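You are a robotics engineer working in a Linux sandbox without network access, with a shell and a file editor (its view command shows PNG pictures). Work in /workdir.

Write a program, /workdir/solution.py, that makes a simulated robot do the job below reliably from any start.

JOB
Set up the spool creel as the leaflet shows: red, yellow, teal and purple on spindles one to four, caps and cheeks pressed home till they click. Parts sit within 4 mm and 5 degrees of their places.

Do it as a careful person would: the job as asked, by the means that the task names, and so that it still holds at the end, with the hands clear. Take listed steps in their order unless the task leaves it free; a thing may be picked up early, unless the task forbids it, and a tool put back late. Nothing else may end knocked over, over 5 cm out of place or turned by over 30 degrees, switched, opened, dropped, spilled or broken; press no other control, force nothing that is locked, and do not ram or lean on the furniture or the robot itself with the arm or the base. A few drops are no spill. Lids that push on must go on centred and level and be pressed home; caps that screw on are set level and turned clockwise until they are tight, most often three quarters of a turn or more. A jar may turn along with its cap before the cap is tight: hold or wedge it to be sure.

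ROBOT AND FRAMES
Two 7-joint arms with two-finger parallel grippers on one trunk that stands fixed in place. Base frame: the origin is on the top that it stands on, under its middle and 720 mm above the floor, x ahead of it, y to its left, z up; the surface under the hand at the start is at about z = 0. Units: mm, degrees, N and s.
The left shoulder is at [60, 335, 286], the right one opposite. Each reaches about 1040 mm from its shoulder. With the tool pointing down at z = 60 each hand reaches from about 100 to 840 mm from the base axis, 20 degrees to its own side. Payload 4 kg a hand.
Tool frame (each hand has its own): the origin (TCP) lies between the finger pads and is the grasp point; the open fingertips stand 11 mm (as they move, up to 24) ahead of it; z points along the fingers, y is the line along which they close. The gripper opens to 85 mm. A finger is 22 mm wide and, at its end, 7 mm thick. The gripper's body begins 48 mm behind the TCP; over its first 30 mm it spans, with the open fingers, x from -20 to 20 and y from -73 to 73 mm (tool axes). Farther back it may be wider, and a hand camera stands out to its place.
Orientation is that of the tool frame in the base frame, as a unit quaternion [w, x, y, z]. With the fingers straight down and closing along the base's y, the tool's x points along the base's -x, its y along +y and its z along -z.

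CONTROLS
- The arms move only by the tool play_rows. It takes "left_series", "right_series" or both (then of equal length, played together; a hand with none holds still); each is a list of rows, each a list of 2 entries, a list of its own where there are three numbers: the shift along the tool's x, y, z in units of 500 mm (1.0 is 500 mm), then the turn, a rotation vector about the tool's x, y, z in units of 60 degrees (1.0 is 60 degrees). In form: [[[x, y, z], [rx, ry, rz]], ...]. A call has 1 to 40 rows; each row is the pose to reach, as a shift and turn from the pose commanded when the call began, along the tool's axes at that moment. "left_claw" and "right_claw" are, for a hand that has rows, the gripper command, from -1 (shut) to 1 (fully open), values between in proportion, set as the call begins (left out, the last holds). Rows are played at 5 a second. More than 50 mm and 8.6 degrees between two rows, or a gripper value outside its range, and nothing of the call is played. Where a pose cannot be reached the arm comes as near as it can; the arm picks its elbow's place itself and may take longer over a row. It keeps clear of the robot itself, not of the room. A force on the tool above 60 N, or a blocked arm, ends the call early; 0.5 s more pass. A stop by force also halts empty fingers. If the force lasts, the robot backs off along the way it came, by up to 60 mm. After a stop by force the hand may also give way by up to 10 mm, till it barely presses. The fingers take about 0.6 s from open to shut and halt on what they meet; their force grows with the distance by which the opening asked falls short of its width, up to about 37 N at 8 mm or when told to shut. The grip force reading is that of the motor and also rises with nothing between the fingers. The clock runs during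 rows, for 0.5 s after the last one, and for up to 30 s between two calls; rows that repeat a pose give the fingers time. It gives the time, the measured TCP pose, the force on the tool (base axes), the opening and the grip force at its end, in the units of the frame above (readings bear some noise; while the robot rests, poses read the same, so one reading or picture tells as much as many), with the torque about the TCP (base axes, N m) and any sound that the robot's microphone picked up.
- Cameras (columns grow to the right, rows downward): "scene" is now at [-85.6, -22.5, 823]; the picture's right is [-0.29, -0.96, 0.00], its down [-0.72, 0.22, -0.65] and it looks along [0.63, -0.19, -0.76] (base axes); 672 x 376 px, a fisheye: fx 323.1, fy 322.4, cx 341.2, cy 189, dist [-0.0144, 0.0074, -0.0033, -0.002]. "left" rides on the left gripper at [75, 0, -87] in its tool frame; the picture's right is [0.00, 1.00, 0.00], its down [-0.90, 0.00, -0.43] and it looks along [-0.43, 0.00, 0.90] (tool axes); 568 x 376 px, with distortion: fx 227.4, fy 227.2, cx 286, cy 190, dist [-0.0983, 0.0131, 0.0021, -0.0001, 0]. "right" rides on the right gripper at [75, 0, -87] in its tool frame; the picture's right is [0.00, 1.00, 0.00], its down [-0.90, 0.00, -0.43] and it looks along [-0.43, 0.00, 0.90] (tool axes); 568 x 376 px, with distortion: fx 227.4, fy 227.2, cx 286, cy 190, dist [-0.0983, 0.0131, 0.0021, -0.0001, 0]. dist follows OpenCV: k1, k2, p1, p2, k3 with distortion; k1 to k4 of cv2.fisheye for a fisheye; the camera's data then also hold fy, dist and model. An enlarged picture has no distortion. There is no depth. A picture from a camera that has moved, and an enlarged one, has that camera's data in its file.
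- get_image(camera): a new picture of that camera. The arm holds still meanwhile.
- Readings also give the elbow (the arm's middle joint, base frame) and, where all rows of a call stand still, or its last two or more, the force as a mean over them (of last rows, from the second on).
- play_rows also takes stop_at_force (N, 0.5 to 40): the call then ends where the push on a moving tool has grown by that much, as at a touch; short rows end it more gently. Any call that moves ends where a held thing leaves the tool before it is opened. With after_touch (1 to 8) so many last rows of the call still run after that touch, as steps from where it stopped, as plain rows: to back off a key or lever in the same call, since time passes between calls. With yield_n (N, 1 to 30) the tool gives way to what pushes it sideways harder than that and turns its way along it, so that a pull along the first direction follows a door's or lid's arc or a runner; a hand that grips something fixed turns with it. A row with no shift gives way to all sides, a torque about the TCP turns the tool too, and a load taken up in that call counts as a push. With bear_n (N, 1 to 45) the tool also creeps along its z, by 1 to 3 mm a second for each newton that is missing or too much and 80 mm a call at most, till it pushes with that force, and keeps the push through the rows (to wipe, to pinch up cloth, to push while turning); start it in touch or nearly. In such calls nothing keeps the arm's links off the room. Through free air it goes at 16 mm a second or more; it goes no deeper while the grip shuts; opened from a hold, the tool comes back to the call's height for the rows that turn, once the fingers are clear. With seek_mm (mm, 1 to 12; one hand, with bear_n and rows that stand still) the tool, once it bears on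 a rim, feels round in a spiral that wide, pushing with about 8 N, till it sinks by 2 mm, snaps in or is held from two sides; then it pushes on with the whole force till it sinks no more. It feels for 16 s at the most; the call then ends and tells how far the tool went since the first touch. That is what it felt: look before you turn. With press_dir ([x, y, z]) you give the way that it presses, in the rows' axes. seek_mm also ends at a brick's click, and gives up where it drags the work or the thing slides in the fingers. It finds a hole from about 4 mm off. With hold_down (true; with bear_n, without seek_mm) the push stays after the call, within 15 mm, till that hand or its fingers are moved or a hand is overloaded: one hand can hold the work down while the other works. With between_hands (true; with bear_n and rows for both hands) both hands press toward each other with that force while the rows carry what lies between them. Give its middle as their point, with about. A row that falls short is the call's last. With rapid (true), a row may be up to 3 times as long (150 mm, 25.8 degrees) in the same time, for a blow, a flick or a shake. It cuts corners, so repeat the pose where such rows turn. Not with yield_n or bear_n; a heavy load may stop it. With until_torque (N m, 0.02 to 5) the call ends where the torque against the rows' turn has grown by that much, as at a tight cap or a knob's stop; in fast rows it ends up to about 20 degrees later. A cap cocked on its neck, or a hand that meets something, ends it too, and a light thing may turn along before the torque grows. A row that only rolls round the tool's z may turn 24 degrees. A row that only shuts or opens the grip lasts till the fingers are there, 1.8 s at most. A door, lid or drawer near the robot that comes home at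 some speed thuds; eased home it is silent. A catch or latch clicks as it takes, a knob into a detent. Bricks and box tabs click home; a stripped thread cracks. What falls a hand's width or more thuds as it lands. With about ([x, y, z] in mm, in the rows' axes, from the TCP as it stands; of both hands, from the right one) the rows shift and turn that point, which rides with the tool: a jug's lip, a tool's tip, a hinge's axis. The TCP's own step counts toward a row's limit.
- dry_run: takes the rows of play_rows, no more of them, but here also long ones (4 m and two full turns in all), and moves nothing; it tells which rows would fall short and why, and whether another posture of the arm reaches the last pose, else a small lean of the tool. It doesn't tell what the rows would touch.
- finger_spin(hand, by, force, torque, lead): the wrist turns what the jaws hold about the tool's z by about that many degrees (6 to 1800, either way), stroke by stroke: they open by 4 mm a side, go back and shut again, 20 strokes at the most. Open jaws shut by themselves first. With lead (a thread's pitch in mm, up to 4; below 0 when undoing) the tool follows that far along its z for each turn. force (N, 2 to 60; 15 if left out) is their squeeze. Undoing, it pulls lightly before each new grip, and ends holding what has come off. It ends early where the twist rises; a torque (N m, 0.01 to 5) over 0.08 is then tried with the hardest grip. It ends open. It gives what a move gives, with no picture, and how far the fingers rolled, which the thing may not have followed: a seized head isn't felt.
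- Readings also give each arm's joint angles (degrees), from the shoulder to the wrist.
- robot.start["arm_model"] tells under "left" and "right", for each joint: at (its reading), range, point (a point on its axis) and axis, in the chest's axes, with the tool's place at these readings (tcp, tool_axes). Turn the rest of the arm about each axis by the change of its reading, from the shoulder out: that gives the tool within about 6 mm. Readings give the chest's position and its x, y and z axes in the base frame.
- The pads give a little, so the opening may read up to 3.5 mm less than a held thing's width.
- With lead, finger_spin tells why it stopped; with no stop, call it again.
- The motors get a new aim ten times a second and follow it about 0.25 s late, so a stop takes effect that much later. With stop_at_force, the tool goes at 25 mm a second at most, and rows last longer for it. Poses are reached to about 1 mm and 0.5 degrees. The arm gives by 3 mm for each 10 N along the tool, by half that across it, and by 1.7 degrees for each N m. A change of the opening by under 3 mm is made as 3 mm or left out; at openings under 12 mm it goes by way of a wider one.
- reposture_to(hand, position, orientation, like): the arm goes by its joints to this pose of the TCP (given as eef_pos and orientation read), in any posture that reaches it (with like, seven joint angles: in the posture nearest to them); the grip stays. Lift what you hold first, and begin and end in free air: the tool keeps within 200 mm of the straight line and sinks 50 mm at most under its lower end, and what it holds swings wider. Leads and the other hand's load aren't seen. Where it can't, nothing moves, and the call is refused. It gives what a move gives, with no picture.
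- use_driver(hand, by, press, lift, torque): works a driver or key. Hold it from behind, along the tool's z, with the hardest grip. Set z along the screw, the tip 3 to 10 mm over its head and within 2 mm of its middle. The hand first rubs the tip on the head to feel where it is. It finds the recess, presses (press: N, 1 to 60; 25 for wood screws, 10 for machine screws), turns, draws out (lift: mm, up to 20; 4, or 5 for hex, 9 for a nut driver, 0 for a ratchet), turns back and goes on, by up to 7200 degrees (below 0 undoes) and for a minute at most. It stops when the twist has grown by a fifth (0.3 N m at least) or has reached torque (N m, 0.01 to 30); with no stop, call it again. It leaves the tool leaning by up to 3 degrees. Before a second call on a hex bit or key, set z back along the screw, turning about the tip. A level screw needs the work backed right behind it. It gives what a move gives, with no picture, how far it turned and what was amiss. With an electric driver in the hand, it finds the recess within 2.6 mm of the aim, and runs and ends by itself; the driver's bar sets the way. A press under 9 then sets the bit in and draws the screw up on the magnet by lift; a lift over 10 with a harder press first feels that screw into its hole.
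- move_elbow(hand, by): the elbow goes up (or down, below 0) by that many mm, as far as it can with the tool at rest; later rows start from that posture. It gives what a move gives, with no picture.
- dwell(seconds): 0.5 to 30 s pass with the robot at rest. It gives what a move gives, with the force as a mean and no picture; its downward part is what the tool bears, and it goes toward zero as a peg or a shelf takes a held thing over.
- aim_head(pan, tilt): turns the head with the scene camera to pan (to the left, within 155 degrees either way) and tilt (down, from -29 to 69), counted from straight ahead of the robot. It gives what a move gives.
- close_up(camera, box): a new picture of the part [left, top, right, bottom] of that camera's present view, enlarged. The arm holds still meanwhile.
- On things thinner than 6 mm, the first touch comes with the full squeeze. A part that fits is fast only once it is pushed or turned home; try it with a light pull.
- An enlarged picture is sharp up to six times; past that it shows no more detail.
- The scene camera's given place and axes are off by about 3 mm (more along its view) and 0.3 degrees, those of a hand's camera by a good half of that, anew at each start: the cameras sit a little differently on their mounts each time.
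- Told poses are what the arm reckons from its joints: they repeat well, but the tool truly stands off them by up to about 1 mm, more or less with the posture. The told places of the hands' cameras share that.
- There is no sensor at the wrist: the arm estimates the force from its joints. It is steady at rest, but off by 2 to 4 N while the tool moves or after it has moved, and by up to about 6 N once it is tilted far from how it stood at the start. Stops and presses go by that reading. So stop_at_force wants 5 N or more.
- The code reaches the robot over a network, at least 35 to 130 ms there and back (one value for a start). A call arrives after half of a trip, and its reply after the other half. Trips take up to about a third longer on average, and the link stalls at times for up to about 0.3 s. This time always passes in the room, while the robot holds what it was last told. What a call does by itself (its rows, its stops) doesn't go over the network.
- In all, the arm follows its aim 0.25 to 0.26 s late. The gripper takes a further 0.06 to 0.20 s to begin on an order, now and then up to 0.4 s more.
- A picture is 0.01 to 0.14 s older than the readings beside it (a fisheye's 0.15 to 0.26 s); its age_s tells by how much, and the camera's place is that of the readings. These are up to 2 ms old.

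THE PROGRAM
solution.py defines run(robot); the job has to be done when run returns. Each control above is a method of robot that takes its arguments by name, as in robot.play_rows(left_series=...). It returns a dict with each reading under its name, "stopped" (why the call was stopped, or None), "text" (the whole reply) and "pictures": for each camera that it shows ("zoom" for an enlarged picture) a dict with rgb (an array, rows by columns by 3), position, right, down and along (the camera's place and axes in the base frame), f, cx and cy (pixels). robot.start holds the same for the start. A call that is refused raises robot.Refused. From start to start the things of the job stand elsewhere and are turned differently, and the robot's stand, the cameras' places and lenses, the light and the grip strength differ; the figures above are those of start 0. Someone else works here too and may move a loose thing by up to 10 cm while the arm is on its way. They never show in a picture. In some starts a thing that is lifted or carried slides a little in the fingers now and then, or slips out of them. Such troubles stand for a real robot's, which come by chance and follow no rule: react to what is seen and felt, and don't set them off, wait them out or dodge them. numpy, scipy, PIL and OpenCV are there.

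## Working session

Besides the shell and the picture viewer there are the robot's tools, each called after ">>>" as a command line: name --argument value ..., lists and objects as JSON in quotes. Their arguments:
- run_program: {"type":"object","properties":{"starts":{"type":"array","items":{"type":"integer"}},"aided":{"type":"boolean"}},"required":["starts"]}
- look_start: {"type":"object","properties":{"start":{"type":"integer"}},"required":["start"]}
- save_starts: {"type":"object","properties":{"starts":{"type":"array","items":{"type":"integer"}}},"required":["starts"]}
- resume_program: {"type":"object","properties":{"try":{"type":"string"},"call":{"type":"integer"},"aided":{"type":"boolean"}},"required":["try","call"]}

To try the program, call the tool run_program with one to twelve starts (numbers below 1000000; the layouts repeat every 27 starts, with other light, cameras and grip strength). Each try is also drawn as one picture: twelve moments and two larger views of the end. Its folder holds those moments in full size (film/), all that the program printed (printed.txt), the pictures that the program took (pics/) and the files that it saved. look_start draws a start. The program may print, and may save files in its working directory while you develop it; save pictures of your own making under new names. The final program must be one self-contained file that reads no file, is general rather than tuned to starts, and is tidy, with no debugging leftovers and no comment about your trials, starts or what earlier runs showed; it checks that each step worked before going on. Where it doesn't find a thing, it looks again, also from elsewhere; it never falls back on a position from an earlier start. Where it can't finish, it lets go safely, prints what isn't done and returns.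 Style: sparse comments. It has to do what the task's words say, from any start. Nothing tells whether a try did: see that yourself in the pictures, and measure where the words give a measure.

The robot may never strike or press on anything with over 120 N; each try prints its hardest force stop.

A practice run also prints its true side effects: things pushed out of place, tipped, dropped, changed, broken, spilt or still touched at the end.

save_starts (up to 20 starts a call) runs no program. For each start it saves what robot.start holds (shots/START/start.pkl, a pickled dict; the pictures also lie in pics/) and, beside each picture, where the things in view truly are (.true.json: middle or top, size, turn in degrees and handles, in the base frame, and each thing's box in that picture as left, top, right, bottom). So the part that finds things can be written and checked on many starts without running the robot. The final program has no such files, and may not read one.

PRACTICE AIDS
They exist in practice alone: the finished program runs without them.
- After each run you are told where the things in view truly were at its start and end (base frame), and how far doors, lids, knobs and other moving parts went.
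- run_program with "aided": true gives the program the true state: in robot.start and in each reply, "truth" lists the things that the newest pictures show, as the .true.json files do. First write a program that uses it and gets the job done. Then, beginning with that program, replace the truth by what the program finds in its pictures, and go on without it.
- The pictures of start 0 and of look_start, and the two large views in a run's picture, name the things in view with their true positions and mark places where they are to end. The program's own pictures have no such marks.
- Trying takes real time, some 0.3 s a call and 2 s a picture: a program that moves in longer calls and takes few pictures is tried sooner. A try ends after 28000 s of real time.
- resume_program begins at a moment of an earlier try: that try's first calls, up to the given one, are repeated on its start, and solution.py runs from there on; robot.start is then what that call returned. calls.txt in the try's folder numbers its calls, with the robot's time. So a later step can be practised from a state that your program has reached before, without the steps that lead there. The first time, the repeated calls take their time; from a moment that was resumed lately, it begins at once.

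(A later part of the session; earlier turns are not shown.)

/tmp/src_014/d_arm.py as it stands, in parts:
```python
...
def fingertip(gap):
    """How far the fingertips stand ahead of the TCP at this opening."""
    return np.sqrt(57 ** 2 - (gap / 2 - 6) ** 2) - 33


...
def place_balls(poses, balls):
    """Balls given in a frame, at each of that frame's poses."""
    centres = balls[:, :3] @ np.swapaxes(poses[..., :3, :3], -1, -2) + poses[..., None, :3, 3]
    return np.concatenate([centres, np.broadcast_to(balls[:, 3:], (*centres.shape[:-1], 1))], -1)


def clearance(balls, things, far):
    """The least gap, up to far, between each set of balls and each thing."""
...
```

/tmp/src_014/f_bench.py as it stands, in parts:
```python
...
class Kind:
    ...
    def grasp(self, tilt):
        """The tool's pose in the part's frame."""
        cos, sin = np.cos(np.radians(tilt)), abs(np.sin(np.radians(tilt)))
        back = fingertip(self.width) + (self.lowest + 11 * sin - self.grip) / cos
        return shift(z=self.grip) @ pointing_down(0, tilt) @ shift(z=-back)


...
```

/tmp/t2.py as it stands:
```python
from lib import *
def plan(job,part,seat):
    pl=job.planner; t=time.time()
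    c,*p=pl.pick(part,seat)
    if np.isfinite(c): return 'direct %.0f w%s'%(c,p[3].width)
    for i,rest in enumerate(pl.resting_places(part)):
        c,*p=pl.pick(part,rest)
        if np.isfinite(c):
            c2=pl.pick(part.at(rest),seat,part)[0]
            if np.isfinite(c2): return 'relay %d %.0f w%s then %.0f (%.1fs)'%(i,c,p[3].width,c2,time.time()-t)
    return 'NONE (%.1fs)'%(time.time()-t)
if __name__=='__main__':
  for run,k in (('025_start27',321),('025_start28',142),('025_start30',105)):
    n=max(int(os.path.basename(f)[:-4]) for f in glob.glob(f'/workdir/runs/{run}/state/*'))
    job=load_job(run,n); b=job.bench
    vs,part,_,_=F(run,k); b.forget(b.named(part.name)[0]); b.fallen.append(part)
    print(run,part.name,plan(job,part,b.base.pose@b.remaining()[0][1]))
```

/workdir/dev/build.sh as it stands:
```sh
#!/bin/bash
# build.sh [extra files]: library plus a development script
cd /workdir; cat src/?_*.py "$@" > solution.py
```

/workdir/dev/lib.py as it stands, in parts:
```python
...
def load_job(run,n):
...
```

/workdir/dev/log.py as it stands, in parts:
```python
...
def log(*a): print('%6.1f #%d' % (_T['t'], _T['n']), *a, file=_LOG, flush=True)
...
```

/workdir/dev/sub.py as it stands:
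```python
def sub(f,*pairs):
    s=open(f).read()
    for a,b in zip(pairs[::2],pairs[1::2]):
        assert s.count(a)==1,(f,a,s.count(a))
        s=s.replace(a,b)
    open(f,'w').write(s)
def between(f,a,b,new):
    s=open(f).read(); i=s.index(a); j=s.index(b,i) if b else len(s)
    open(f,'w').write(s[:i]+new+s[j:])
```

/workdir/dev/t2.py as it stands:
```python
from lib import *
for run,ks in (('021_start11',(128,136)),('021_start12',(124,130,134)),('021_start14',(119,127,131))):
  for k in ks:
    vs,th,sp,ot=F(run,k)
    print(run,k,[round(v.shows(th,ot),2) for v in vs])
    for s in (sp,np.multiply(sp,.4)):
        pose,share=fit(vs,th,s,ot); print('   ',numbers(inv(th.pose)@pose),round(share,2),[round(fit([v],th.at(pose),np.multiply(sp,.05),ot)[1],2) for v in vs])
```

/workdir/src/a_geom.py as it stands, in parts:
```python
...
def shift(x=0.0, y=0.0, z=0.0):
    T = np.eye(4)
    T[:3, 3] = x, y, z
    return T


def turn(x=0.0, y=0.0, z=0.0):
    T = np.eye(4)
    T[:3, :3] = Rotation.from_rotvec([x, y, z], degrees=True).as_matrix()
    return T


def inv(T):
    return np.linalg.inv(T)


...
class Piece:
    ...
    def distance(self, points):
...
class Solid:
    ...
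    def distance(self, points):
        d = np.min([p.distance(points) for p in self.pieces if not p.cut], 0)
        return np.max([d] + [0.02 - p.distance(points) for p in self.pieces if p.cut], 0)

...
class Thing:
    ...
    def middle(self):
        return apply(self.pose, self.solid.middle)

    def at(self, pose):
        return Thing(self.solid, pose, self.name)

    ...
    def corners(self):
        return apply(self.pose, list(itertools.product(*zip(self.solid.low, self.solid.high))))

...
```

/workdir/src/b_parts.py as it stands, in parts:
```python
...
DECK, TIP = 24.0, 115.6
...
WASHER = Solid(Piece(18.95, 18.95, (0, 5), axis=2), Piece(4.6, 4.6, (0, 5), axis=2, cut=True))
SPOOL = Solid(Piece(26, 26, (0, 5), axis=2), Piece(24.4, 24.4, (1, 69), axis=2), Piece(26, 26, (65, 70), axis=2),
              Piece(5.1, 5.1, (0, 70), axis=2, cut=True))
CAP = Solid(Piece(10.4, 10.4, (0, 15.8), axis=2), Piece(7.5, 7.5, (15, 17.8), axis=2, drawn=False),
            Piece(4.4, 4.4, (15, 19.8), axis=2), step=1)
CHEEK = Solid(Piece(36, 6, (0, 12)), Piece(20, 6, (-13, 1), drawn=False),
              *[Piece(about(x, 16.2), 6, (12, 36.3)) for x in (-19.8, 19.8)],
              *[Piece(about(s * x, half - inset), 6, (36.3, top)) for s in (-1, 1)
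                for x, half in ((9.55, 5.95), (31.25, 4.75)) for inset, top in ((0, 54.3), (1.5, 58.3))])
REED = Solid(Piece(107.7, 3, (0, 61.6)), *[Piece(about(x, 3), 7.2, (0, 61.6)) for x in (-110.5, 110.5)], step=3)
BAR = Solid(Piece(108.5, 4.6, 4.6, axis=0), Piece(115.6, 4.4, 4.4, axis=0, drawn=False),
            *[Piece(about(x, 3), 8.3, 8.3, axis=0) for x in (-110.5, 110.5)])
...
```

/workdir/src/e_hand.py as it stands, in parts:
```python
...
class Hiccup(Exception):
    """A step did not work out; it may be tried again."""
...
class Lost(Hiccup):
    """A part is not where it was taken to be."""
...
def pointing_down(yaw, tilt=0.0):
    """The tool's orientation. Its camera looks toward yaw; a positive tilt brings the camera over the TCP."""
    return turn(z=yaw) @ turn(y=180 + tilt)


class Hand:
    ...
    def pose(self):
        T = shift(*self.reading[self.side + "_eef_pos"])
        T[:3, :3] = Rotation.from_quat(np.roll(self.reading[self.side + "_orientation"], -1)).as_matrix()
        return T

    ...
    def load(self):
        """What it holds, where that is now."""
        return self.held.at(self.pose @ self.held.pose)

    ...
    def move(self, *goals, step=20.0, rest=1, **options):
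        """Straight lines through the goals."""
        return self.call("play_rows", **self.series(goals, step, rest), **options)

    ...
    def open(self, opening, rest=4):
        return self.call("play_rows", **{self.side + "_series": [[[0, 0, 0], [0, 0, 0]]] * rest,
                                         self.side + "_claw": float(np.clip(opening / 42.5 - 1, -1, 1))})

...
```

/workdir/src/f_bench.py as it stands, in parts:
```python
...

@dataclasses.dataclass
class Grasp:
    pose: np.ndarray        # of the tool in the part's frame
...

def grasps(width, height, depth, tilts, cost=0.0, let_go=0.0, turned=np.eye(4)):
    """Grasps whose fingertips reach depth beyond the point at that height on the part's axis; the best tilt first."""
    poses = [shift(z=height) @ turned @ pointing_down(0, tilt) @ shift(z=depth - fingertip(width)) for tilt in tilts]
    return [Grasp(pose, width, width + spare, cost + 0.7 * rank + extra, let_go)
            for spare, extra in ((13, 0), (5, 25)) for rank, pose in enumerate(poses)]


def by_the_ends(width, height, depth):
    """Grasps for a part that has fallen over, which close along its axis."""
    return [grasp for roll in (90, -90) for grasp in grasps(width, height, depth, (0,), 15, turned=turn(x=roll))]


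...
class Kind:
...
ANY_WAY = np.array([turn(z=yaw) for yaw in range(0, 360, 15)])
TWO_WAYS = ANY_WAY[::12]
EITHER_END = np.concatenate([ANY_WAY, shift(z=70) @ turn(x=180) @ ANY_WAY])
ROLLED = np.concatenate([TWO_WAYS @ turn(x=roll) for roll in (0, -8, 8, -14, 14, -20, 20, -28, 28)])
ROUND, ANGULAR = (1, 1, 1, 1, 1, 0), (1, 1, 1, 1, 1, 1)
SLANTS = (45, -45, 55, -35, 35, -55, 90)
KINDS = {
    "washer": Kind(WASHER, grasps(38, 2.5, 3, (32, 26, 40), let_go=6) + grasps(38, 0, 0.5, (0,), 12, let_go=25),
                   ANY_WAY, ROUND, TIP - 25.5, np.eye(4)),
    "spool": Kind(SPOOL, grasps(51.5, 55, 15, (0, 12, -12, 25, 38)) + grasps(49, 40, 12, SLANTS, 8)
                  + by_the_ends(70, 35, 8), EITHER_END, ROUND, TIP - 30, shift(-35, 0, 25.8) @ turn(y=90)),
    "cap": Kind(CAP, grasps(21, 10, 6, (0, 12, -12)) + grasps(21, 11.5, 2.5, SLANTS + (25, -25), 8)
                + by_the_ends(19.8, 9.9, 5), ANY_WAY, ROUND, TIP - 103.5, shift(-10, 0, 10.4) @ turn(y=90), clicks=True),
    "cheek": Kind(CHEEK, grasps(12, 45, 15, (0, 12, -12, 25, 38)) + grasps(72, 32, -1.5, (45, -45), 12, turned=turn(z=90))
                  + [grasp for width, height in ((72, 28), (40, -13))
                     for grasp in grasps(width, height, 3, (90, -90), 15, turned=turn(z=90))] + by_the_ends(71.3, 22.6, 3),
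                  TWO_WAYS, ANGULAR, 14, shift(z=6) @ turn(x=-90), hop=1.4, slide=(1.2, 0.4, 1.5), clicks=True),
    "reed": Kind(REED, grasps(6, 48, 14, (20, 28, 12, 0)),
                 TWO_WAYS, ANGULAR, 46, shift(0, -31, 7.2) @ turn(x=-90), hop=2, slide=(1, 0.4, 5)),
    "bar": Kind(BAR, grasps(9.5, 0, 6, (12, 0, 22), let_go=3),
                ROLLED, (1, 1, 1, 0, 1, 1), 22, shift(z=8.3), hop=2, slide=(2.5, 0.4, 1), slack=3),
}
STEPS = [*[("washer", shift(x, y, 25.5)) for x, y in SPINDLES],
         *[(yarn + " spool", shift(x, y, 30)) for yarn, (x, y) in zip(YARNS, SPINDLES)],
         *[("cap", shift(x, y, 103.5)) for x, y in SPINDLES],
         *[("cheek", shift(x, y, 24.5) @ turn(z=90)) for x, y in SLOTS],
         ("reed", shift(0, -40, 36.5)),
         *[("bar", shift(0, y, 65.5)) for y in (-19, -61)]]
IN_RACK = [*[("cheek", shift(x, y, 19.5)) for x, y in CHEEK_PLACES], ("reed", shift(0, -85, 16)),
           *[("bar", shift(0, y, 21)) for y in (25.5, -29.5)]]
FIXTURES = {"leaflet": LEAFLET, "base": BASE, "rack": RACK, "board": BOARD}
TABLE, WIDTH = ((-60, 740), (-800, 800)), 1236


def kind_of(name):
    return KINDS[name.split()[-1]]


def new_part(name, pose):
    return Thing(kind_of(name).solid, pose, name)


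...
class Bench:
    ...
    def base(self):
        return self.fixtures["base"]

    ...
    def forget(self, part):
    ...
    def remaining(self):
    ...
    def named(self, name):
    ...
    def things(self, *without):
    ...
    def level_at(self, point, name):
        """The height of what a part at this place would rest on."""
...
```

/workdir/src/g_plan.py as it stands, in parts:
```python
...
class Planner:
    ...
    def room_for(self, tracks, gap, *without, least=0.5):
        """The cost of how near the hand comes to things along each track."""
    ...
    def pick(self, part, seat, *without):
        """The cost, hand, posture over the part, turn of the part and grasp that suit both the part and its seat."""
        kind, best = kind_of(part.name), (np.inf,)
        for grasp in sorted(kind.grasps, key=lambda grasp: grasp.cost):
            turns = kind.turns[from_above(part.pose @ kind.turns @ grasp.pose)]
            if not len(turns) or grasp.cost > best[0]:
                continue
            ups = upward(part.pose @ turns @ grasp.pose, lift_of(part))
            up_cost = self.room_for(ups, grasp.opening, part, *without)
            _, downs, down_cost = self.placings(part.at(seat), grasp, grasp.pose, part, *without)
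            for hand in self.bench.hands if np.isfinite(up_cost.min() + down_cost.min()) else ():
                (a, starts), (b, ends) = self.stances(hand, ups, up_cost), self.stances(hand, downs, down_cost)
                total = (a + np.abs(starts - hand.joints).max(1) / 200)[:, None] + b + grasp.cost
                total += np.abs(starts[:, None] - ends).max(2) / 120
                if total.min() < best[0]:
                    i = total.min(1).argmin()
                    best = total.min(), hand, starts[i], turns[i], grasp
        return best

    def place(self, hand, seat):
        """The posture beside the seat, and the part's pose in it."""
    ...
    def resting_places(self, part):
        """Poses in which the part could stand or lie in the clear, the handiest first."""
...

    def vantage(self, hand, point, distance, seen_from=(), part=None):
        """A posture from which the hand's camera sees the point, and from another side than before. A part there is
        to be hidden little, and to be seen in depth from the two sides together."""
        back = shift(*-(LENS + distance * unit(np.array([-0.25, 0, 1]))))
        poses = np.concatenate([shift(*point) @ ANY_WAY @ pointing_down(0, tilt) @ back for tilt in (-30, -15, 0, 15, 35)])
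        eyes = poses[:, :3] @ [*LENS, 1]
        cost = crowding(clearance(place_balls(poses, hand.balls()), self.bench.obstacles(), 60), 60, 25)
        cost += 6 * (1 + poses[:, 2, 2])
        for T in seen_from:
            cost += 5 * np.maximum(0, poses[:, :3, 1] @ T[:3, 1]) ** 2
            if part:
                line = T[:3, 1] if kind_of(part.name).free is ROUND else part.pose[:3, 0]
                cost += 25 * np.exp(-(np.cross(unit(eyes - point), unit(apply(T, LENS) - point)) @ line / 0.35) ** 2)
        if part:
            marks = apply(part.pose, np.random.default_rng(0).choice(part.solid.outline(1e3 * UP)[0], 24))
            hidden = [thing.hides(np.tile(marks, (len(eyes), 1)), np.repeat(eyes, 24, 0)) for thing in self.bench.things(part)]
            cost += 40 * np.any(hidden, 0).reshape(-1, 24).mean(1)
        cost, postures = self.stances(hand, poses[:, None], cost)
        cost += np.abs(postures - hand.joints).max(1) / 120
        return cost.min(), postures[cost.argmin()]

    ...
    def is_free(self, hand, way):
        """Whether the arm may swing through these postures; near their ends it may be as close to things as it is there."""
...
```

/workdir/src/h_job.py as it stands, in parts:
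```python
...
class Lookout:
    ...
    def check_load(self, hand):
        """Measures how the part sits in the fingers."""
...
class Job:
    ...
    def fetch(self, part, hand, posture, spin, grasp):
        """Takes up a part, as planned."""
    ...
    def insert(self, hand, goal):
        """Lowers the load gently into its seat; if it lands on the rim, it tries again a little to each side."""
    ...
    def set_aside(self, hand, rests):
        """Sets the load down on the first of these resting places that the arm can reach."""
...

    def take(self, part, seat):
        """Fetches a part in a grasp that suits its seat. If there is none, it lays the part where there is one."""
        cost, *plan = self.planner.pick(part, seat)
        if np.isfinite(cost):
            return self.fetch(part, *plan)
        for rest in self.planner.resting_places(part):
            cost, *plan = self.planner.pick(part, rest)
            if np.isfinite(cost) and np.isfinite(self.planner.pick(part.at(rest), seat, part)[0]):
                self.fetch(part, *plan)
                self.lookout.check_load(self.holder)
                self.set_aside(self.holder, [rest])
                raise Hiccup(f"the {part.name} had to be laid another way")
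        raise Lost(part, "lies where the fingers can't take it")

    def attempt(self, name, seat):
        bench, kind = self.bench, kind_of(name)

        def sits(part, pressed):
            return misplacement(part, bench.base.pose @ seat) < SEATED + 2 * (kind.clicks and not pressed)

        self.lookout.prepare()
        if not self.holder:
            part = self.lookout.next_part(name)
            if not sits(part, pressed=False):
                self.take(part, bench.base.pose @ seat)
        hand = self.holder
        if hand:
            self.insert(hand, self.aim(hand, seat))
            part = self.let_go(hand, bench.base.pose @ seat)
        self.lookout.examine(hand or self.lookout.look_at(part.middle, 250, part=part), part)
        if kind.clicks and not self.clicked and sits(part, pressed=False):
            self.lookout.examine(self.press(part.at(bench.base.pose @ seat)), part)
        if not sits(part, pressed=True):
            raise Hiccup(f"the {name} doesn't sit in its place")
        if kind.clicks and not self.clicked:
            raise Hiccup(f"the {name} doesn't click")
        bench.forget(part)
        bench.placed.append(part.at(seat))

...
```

```bash
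cd /workdir && python3 - <<'E'
import sys; sys.path.insert(0,'dev')
from sub import *
sub('src/f_bench.py','''def by_the_ends(width, height, depth):''','''def by_the_ends(width, height, depth, tilts=(0,)):''',
'grasps(width, height, depth, (0,), 15, turned=turn(x=roll))','grasps(width, height, depth, tilts, 15, turned=turn(x=roll))',
'''grasps(width, height, 3, (90, -90), 15, turned=turn(z=90))] + by_the_ends(71.3, 22.6, 3),''','''grasps(width, height, 1.5, (90, -90, 70, -70, 110, -110), 15, turned=turn(z=90))]
                  + by_the_ends(71.3, 22.6, 1.5, (0, 20, -20)),''')
E
dev/py /tmp/t2.py
cat > dev/mc.py <<'E'
from lib import *
sys.path.insert(0,'/tmp')
from t2 import plan
from multiprocessing import Pool
RUNS=[r for r in sorted(os.listdir('/workdir/runs')) if r[:3] in ('021','022')]
def one(a):
    kindname,seed=a; rng=np.random.default_rng(seed)
    for _ in range(200):
        run=RUNS[rng.integers(len(RUNS))]; ns=[int(os.path.basename(f)[:-4]) for f in glob.glob(f'/workdir/runs/{run}/state/*')]
        job=load_job(run,ns[rng.integers(len(ns))]); b=job.bench
        if 'base' not in b.fixtures or not b.remaining(): continue
        name,seat=b.remaining()[0]
        if name.split()[-1]!=kindname or not b.named(name): continue
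        old=b.named(name)[0]; b.forget(old); seat=b.base.pose@seat; kind=kind_of(name)
        for _ in range(100):
            t=rng.uniform(); p=(old.middle*(1-t)+seat[:3,3]*t+rng.normal(size=3)*45)*[1,1,0]
            p[2]=b.level_at(p,name)
            if p[2] not in (0,24): continue
            R=turn(z=rng.uniform(0,360)); part=new_part(name,shift(*p)@R@kind.flat)
            others=b.things()+b.room[1:]
            def gap(pose): return clearance(place_balls(pose[None],part.solid.balls)+[0,0,1.5,0],others,30).min()
            if gap(part.pose)<0.3: continue
            how='free'
            if kindname in('spool','cap','bar') and p[2]==0:
                for d in range(int(rng.uniform(0,120))):
                    q=shift(*R[:3,1])@part.pose
                    if gap(q)<0.3: how='touch'; break
                    part.pose=q
            if p[2]: 
                if (b.base.distance(part.corners()*[1,1,0]+[0,0,5])>0).mean()>0.3: continue
                how='deck'
            b.fallen.append(part)
            return kindname,seed,run,how,(inv(b.base.pose)@np.r_[part.middle,1])[:3].round(),part.middle.round(),plan(job,part,seat)
if __name__=='__main__':
    with Pool(os.cpu_count()) as pool:
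        for k in sys.argv[2:]:
            res=[r for r in pool.map(one,[(k,s) for s in range(int(sys.argv[1]))]) if r]
            import collections
            print(k,collections.Counter((r[3],r[-1].split()[0]) for r in res))
            for r in res:
                if 'NONE' in r[-1]: print('   ',*r[1:])
E
nproc; time dev/py dev/mc.py 60 washer spool cap cheek bar
```

```text
025_start27 cheek relay 38 30 w71.3 then 36 (4.2s)
025_start28 purple spool relay 8 16 w70 then 16 (2.4s)
025_start30 red spool relay 8 24 w70 then 12 (2.1s)
2
washer Counter({('free', 'direct'): 42, ('deck', 'direct'): 15, ('free', 'NONE'): 1, ('deck', 'NONE'): 1, ('free', 'relay'): 1})
    49 022_start18 free [-229.  -76.    2.] [206. 410.   2.] NONE (2.9s)
    53 022_start10 deck [51. 65. 26.] [ 397. -220.   26.] NONE (2.0s)
spool Counter({('free', 'direct'): 29, ('deck', 'direct'): 12, ('touch', 'direct'): 9, ('touch', 'relay'): 6, ('free', 'relay'): 2, ('deck', 'relay'): 2})
cap Counter({('free', 'direct'): 23, ('touch', 'NONE'): 10, ('free', 'relay'): 9, ('deck', 'relay'): 7, ('deck', 'NONE'): 4, ('free', 'NONE'): 3, ('deck', 'direct'): 3, ('touch', 'relay'): 1})
    3 021_start11 touch [-122.   92.   10.] [117. 112.  10.] NONE (2.1s)
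    4 021_start9 touch [-157.  -59.   10.] [262. -26.  10.] NONE (1.6s)
    5 022_start15 deck [-33.   4.  34.] [294. -22.  34.] NONE (2.0s)
    13 022_start18 free [-160.   55.   10.] [332. 334.  10.] NONE (2.2s)
    16 022_start10 deck [-117.    3.   34.] [331. -55.  34.] NONE (2.2s)
    18 022_start19 touch [98. 93. 10.] [323.  53.  10.] NONE (2.5s)
    23 021_start11 touch [-13.  93.  10.] [227. 105.  10.] NONE (2.2s)
    25 022_start18 deck [ 0. 18. 34.] [288. 176.  34.] NONE (2.6s)
    29 022_start9 touch [-40. 126.  10.] [ 461. -117.   10.] NONE (3.0s)
    30 022_start15 touch [112.  91.  10.] [ 382. -167.   10.] NONE (2.3s)
    35 022_start10 free [ 33. 130.  10.] [ 462. -201.   10.] NONE (2.7s)
    40 022_start15 deck [11. 11. 34.] [301. -66.  34.] NONE (2.5s)
    44 021_start11 touch [-79.  91.  10.] [160. 108.  10.] NONE (2.5s)
    48 021_start9 touch [-158.   61.   10.] [380.  -9.  10.] NONE (2.0s)
    49 022_start10 touch [-228.    9.   10.] [333.  57.  10.] NONE (1.8s)
    52 022_start9 free [-47.  96.  10.] [ 431. -115.   10.] NONE (2.7s)
    54 022_start13 touch [-58.  94.  10.] [201. -33.  10.] NONE (2.2s)
cheek Counter({('deck', 'relay'): 21, ('deck', 'NONE'): 13, ('free', 'relay'): 12, ('free', 'NONE'): 8, ('free', 'direct'): 3, ('deck', 'direct'): 3})
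    2 022_start18 deck [-42. -47.  30.] [225. 221.  30.] NONE (12.9s)
    3 022_start15 free [ 152. -148.    6.] [ 141. -207.    6.] NONE (13.8s)
    5 021_start12 deck [  9. -38.  30.] [294. 131.  30.] NONE (9.1s)
    6 021_start12 deck [ 51. -23.  30.] [312.  89.  30.] NONE (8.1s)
    7 022_start19 free [-178. -111.    6.] [  48. -150.    6.] NONE (15.0s)
    14 022_start19 deck [-45. -62.  30.] [ 181. -101.   30.] NONE (15.0s)
    15 022_start16 deck [106. -23.  30.] [ 152. -100.   30.] NONE (11.8s)
    17 022_start15 deck [ 97. -21.  30.] [ 268. -152.   30.] NONE (11.4s)
    18 022_start18 free [  35. -143.    6.] [126. 149.   6.] NONE (13.6s)
    19 022_start19 free [ -96. -152.    6.] [ 130. -191.    6.] NONE (12.9s)
    20 022_start19 deck [ 11. -38.  30.] [237. -78.  30.] NONE (10.2s)
    28 021_start12 free [  98. -181.    6.] [156.  34.   6.] NONE (12.2s)
    31 021_start12 deck [-21. -51.  30.] [280. 160.  30.] NONE (14.1s)
    34 021_start11 deck [ 55. -31.  30.] [284. -24.  30.] NONE (9.5s)
    36 022_start19 deck [ 80. -42.  30.] [307. -82.  30.] NONE (8.3s)
    38 021_start12 deck [ 52. -34.  30.] [301.  88.  30.] NONE (10.7s)
    40 022_start17 free [196. -99.   6.] [ 111. -179.    6.] NONE (11.5s)
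    44 022_start18 deck [ 27. -34.  30.] [235. 152.  30.] NONE (10.0s)
    50 022_start18 deck [-88. -63.  30.] [212. 268.  30.] NONE (17.4s)
    51 022_start19 free [199. -58.   6.] [426. -98.   6.] NONE (10.5s)
    54 021_start11 free [ -26. -171.    6.] [ 193. -157.    6.] NONE (18.2s)
bar Counter({('touch', 'NONE'): 29, ('touch', 'direct'): 16, ('free', 'direct'): 11, ('free', 'NONE'): 4})
    1 021_start14 touch [193. -42.   8.] [328. -63.   8.] NONE (3.9s)
    2 022_start9 touch [195. -52.   8.] [ 317. -374.    8.] NONE (4.2s)
    3 022_start17 free [210.  18.   8.] [ 229. -188.    8.] NONE (4.1s)
    8 022_start18 touch [ 44. -98.   8.] [170. 137.   8.] NONE (4.3s)
    9 022_start9 touch [ 25. -97.   8.] [ 250. -211.    8.] NONE (4.5s)
    10 021_start12 touch [  52. -107.    8.] [228.  84.   8.] NONE (4.0s)
    12 022_start9 touch [  28. -102.    8.] [ 244. -216.    8.] NONE (4.3s)
    13 022_start18 free [ -42. -208.    8.] [ 64. 229.   8.] NONE (10.2s)
    14 022_start16 touch [  12. -105.    8.] [228.  -3.   8.] NONE (5.3s)
    16 022_start17 touch [217.  16.   8.] [ 227. -195.    8.] NONE (4.1s)
    17 021_start11 touch [  10. -224.    8.] [ 225. -214.    8.] NONE (3.5s)
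    22 021_start14 touch [  65. -104.    8.] [257.  61.   8.] NONE (4.8s)
    23 022_start13 touch [  10. -154.    8.] [ 307. -267.    8.] NONE (4.3s)
    24 022_start16 touch [-17. 159.   8.] [ 306. -257.    8.] NONE (5.1s)
    25 022_start15 touch [195. -25.   8.] [ 265. -249.    8.] NONE (4.1s)
    27 022_start13 touch [   8. -101.    8.] [ 297. -215.    8.] NONE (4.4s)
    28 022_start15 touch [161.  51.   8.] [ 340. -216.    8.] NONE (4.8s)
    29 022_start13 touch [  17. -147.    8.] [ 313. -259.    8.] NONE (4.1s)
    30 022_start17 touch [  39. -107.    8.] [ 97. -22.   8.] NONE (4.5s)
    31 021_start14 touch [  63. -114.    8.] [247.  63.   8.] NONE (4.1s)
    33 022_start9 touch [209. -23.   8.] [ 348. -383.    8.] NONE (4.1s)
    36 021_start11 touch [  76. -108.    8.] [ 300. -103.    8.] NONE (4.7s)
    40 022_start17 touch [ 266. -121.    8.] [  92. -250.    8.] NONE (3.0s)
    41 021_start14 touch [  77. -121.    8.] [241.  48.   8.] NONE (3.9s)
    42 022_start16 touch [36. 97.  8.] [ 243. -205.    8.] NONE (6.7s)
    43 021_start14 free [   0. -101.    8.] [256. 126.   8.] NONE (3.9s)
    46 022_start17 touch [ 142. -108.    8.] [ 100. -125.    8.] NONE (4.2s)
    48 022_start17 touch [280. -45.   8.] [ 172. -261.    8.] NONE (3.1s)
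    49 022_start16 free [-33.  97.   8.] [ 310. -193.    8.] NONE (6.9s)
    50 022_start17 touch [324. -43.   8.] [ 176. -304.    8.] NONE (3.5s)
    53 022_start17 touch [151.  20.   8.] [ 231. -129.    8.] NONE (5.6s)
    55 022_start17 touch [155.  76.   8.] [ 285. -131.    8.] NONE (5.4s)
    57 022_start15 touch [ 59. -99.   8.] [ 191. -113.    8.] NONE (4.4s)
real	6m6.307s
user	10m31.139s
sys	0m13.563s
```

```bash
cd /workdir && python3 - <<'E'
import sys; sys.path.insert(0,'dev')
from sub import *
between('src/f_bench.py','def grasps(','@dataclasses.dataclass\nclass Kind','''def grasps(width, height, depth, tilts, cost=0.0, let_go=0.0, ways=(np.eye(4),)):
    """Grasps whose fingertips reach depth beyond the point at that height on the part's axis, the best tilt first.
    They close along the part's y, unless other ways are given."""
    return [Grasp(shift(z=height) @ way @ pointing_down(0, tilt) @ shift(z=depth - fingertip(width)),
                  width, width + spare, cost + 0.7 * rank + extra, let_go)
            for way in ways for spare, extra in ((13, 0), (5, 25)) for rank, tilt in enumerate(tilts)]


''')
between('src/f_bench.py','SLANTS = ','STEPS = ','''SLANTS = (45, -45, 55, -35, 35, -55, 90)
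EDGEWISE, ENDWISE = [turn(z=90)], [turn(x=roll) @ shift(x) for x in (0, -6, 6) for roll in (90, -90)]
GRASPS = {
    "washer": [*grasps(38, 2.5, 3, (32, 26, 40), let_go=6), *grasps(38, 0, 0.5, (0,), 12, let_go=25),
               *grasps(38, 2.5, 0, (-20, -35, 50), 30, let_go=25)],
    "spool": [*grasps(51.5, 55, 15, (0, 12, -12, 25, 38)), *grasps(49, 40, 12, SLANTS, 8),
              *grasps(70, 35, 8, (0,), 15, ways=ENDWISE[:1])],
    "cap": [*grasps(21, 10, 6, (0, 12, -12)), *grasps(21, 11.5, 2.5, SLANTS + (25, -25), 8),
            *grasps(21, 9, 2.5, (90, -90), 20, ways=[shift(z=-5), shift(z=5)]),
            *grasps(19.8, 9.9, 3, (0,), 20, ways=ENDWISE)],
    "cheek": [*grasps(12, 45, 15, (0, 12, -12, 25, 38)), *grasps(72, 32, -1.5, (45, -45), 12, ways=EDGEWISE),
              *grasps(72, 28, 1.5, (90, -90, 70, -70, 110, -110), 20, ways=EDGEWISE),
              *grasps(40, -13, 1.5, (90, -90, 70, -70, 110, -110), 20, ways=EDGEWISE),
              *grasps(71.3, 22.6, 1.5, (0, 20, -20), 20, ways=ENDWISE[:2])],
    "reed": grasps(6, 48, 14, (20, 28, 12, 0)),
    "bar": [*grasps(9.5, 0, 6, (12, 0, 22), let_go=3),
            *grasps(9.5, 0, 2, (0, 20, -20), 30, let_go=3, ways=[shift(x) for x in (0, -45, 45, -88, 88)])],
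}
KINDS = {
    "washer": Kind(WASHER, GRASPS["washer"], ANY_WAY, ROUND, TIP - 25.5, np.eye(4)),
    "spool": Kind(SPOOL, GRASPS["spool"], EITHER_END, ROUND, TIP - 30, shift(-35, 0, 25.8) @ turn(y=90)),
    "cap": Kind(CAP, GRASPS["cap"], ANY_WAY, ROUND, TIP - 103.5, shift(-10, 0, 10.4) @ turn(y=90), clicks=True),
    "cheek": Kind(CHEEK, GRASPS["cheek"], TWO_WAYS, ANGULAR, 14, shift(z=6) @ turn(x=-90),
                  hop=1.4, slide=(1.2, 0.4, 1.5), clicks=True),
    "reed": Kind(REED, GRASPS["reed"], TWO_WAYS, ANGULAR, 46, shift(0, -31, 7.2) @ turn(x=-90), hop=2, slide=(1, 0.4, 5)),
    "bar": Kind(BAR, GRASPS["bar"], ROLLED, (1, 1, 1, 0, 1, 1), 22, shift(z=8.3), hop=2, slide=(2.5, 0.4, 1), slack=3),
}
''')
between('src/h_job.py','    def take(self','    def attempt(','''    def take(self, part, seat):
        """Fetches a part in a grasp that suits its seat. If there is none, it lays the part in a better place."""
        cost, *plan = self.planner.pick(part, seat)
        if np.isfinite(cost):
            return self.fetch(part, *plan)
        rest, plan = self.planner.relay(part, seat)
        self.fetch(part, *plan)
        self.lookout.check_load(self.holder)
        self.set_aside(self.holder, [rest])
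        raise Hiccup(f"the {part.name} had to be laid another way")

''')
sub('src/g_plan.py','''    def vantage(self''','''    def relay(self, part, seat):
        """A resting place and the plan to take the part there; if possible, one from which it can go to its seat."""
        options = []
        for rest in self.resting_places(part):
            cost, *plan = self.pick(part, rest)
            if np.isfinite(cost):
                options.append((rest, plan))
                if np.isfinite(self.pick(part.at(rest), seat, part)[0]):
                    return options[-1]
        if not options:
            raise Lost(part, "lies where the fingers can't take it")
        return options[0]

    def vantage(self''')
sub('src/g_plan.py','''            up_cost = self.room_for(ups, grasp.opening, part, *without)
''','''            up_cost = self.room_for(ups, grasp.opening, part, *without)
            if not np.isfinite(up_cost.min()):
                continue
''','np.isfinite(up_cost.min() + down_cost.min())','np.isfinite(down_cost.min())')
E
cat > /tmp/t2.py <<'E'
from lib import *
def plan(job,part,seat):
    pl=job.planner; b=job.bench; t=time.time(); out=[]
    for n in range(3):
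        c,*p=pl.pick(part,seat)
        if np.isfinite(c): return 'ok%d '%n+' '.join(out)+' then %.0f w%s (%.1fs)'%(c,p[3].width,time.time()-t)
        try: rest,p=pl.relay(part,seat)
        except Lost: return 'NONE%d '%n+' '.join(out)+' (%.1fs)'%(time.time()-t)
        out.append('w%s>%s'%(p[3].width,'up' if rest[2,2]>.5 else 'flat')); part.pose=rest
    return 'NONE9 '+' '.join(out)
E
time dev/py dev/mc.py 40 cap cheek bar
```

```text
cap Counter({('free', 'ok0'): 17, ('deck', 'ok1'): 6, ('free', 'ok1'): 5, ('touch', 'ok1'): 4, ('touch', 'NONE0'): 3, ('deck', 'NONE0'): 2, ('free', 'NONE0'): 2, ('deck', 'ok0'): 1})
    5 022_start15 deck [-33.   4.  34.] [294. -22.  34.] NONE0  (2.4s)
    13 022_start18 free [-160.   55.   10.] [332. 334.  10.] NONE0  (2.2s)
    18 022_start19 touch [98. 93. 10.] [323.  53.  10.] NONE0  (2.2s)
    25 022_start18 deck [ 0. 18. 34.] [288. 176.  34.] NONE0  (2.7s)
    29 022_start9 touch [-40. 126.  10.] [ 461. -117.   10.] NONE0  (4.2s)
    30 022_start15 touch [112.  91.  10.] [ 382. -167.   10.] NONE0  (2.6s)
    35 022_start10 free [ 33. 130.  10.] [ 462. -201.   10.] NONE0  (3.5s)
cheek Counter({('deck', 'ok1'): 11, ('free', 'ok1'): 8, ('deck', 'ok2'): 7, ('deck', 'NONE9'): 4, ('free', 'NONE9'): 3, ('free', 'ok0'): 3, ('free', 'ok2'): 2, ('deck', 'ok0'): 2})
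    3 022_start15 free [ 152. -148.    6.] [ 141. -207.    6.] NONE9 w72>flat w72>flat w72>flat
    7 022_start19 free [-178. -111.    6.] [  48. -150.    6.] NONE9 w71.3>flat w72>flat w72>up
    14 022_start19 deck [-45. -62.  30.] [ 181. -101.   30.] NONE9 w71.3>flat w72>flat w72>flat
    15 022_start16 deck [106. -23.  30.] [ 152. -100.   30.] NONE9 w40>flat w72>flat w72>flat
    17 022_start15 deck [ 97. -21.  30.] [ 268. -152.   30.] NONE9 w71.3>flat w72>flat w72>flat
    19 022_start19 free [ -96. -152.    6.] [ 130. -191.    6.] NONE9 w71.3>flat w72>flat w72>up
    20 022_start19 deck [ 11. -38.  30.] [237. -78.  30.] NONE9 w71.3>flat w72>flat w72>flat
bar Counter({('touch', 'ok0'): 25, ('free', 'ok0'): 10, ('touch', 'ok1'): 5})
real	4m7.876s
user	7m47.993s
sys	0m1.966s
```

```bash
cd /workdir && python3 - <<'E'
import sys; sys.path.insert(0,'dev')
from sub import *
between('src/g_plan.py','    def relay(self','    def vantage(','''    def relay(self, part, seat):
        """A resting place from which the part can go to its seat or be stood up, and the plan to take it there."""
        rests = self.resting_places(part)
        for rest in rests:
            cost, *plan = self.pick(part, rest)
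            if np.isfinite(cost) and any(np.isfinite(self.pick(part.at(rest), goal, part)[0]) for goal in [seat, *rests[:4]]):
                return rest, plan
        raise Lost(part, "lies where the fingers can't take it")

''')
E
time dev/py dev/mc.py 30 cheek
```

```text
cheek Counter({('deck', 'ok2'): 8, ('deck', 'ok1'): 7, ('free', 'ok2'): 7, ('free', 'ok1'): 4, ('free', 'ok0'): 3, ('deck', 'ok0'): 1})
real	0m42.463s
user	1m20.262s
sys	0m0.333s
```

```bash
cd /workdir && cat > dev/drop.py <<'E'
_rng = None; _travel = Planner.travel; _done = set()
def _travel2(self, hand, goal):
    n = len(self.bench.placed)
    if hand.held and n not in _done:
        _done.add(n)
        if _rng.uniform() < _P[hand.held.name.split()[-1]]:
            if _rng.uniform() < 0.4: hand.move(shift(z=-_rng.uniform(0, 85)) @ hand.pose)
            else:
                way = next(w for w in self.ways(hand, goal) if self.is_free(hand, w))
                q = np.concatenate([np.linspace(a, b, 10)[1:] for a, b in zip(way, way[1:])]); k = _rng.integers(len(q) - 1)
                _travel(self, hand, q[k])
            load, hand.held = hand.load, None
            log('DROP', load.name, load.middle); hand.open(hand.gap + 20, rest=3); hand.open(0)
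            raise Lost(load, 'was dropped')
    return _travel(self, hand, goal)
Planner.travel = _travel2
_run1 = run
def run(robot):
    global _rng
    _rng = np.random.default_rng(int(abs(robot.start['left_eef_pos'][0] * 10 + robot.start['pictures']['left']['f'] * 100))); _run1(robot)
E
echo "_P = dict(cheek=.6, reed=0, bar=.6); STEPS[:] = STEPS[12:]" > /tmp/p.py; dev/build.sh dev/log.py dev/drop.py /tmp/p.py; cat > dev/ev.sh <<'E'
#!/bin/bash
# ev.sh RUN...: the events of runs
for r in "$@"; do echo == $r; grep -E '!!|DROP|STEP|fit .* find_fallen|SET_ASIDE|FETCH|Traceback' $r/log.txt | sed -E 's/moved \[[^]]*\] //; s/ +/ /g; s/\[ /[/g' | cut -c1-130 | awk '{k=$3 $4 $5 $6 $7; if(k==p){c++}else{if(c)printf " x%d",c+1; c=0; printf "\n%s",$0}; p=k}' | awk '/STEP/{h=$0;f="";next} /FETCH/&&h{f=1;next} h&&NF{print h;h=""} NF{print}' | head -${N:-40}; done
E
chmod +x dev/ev.sh
```

```text
(no output)
```

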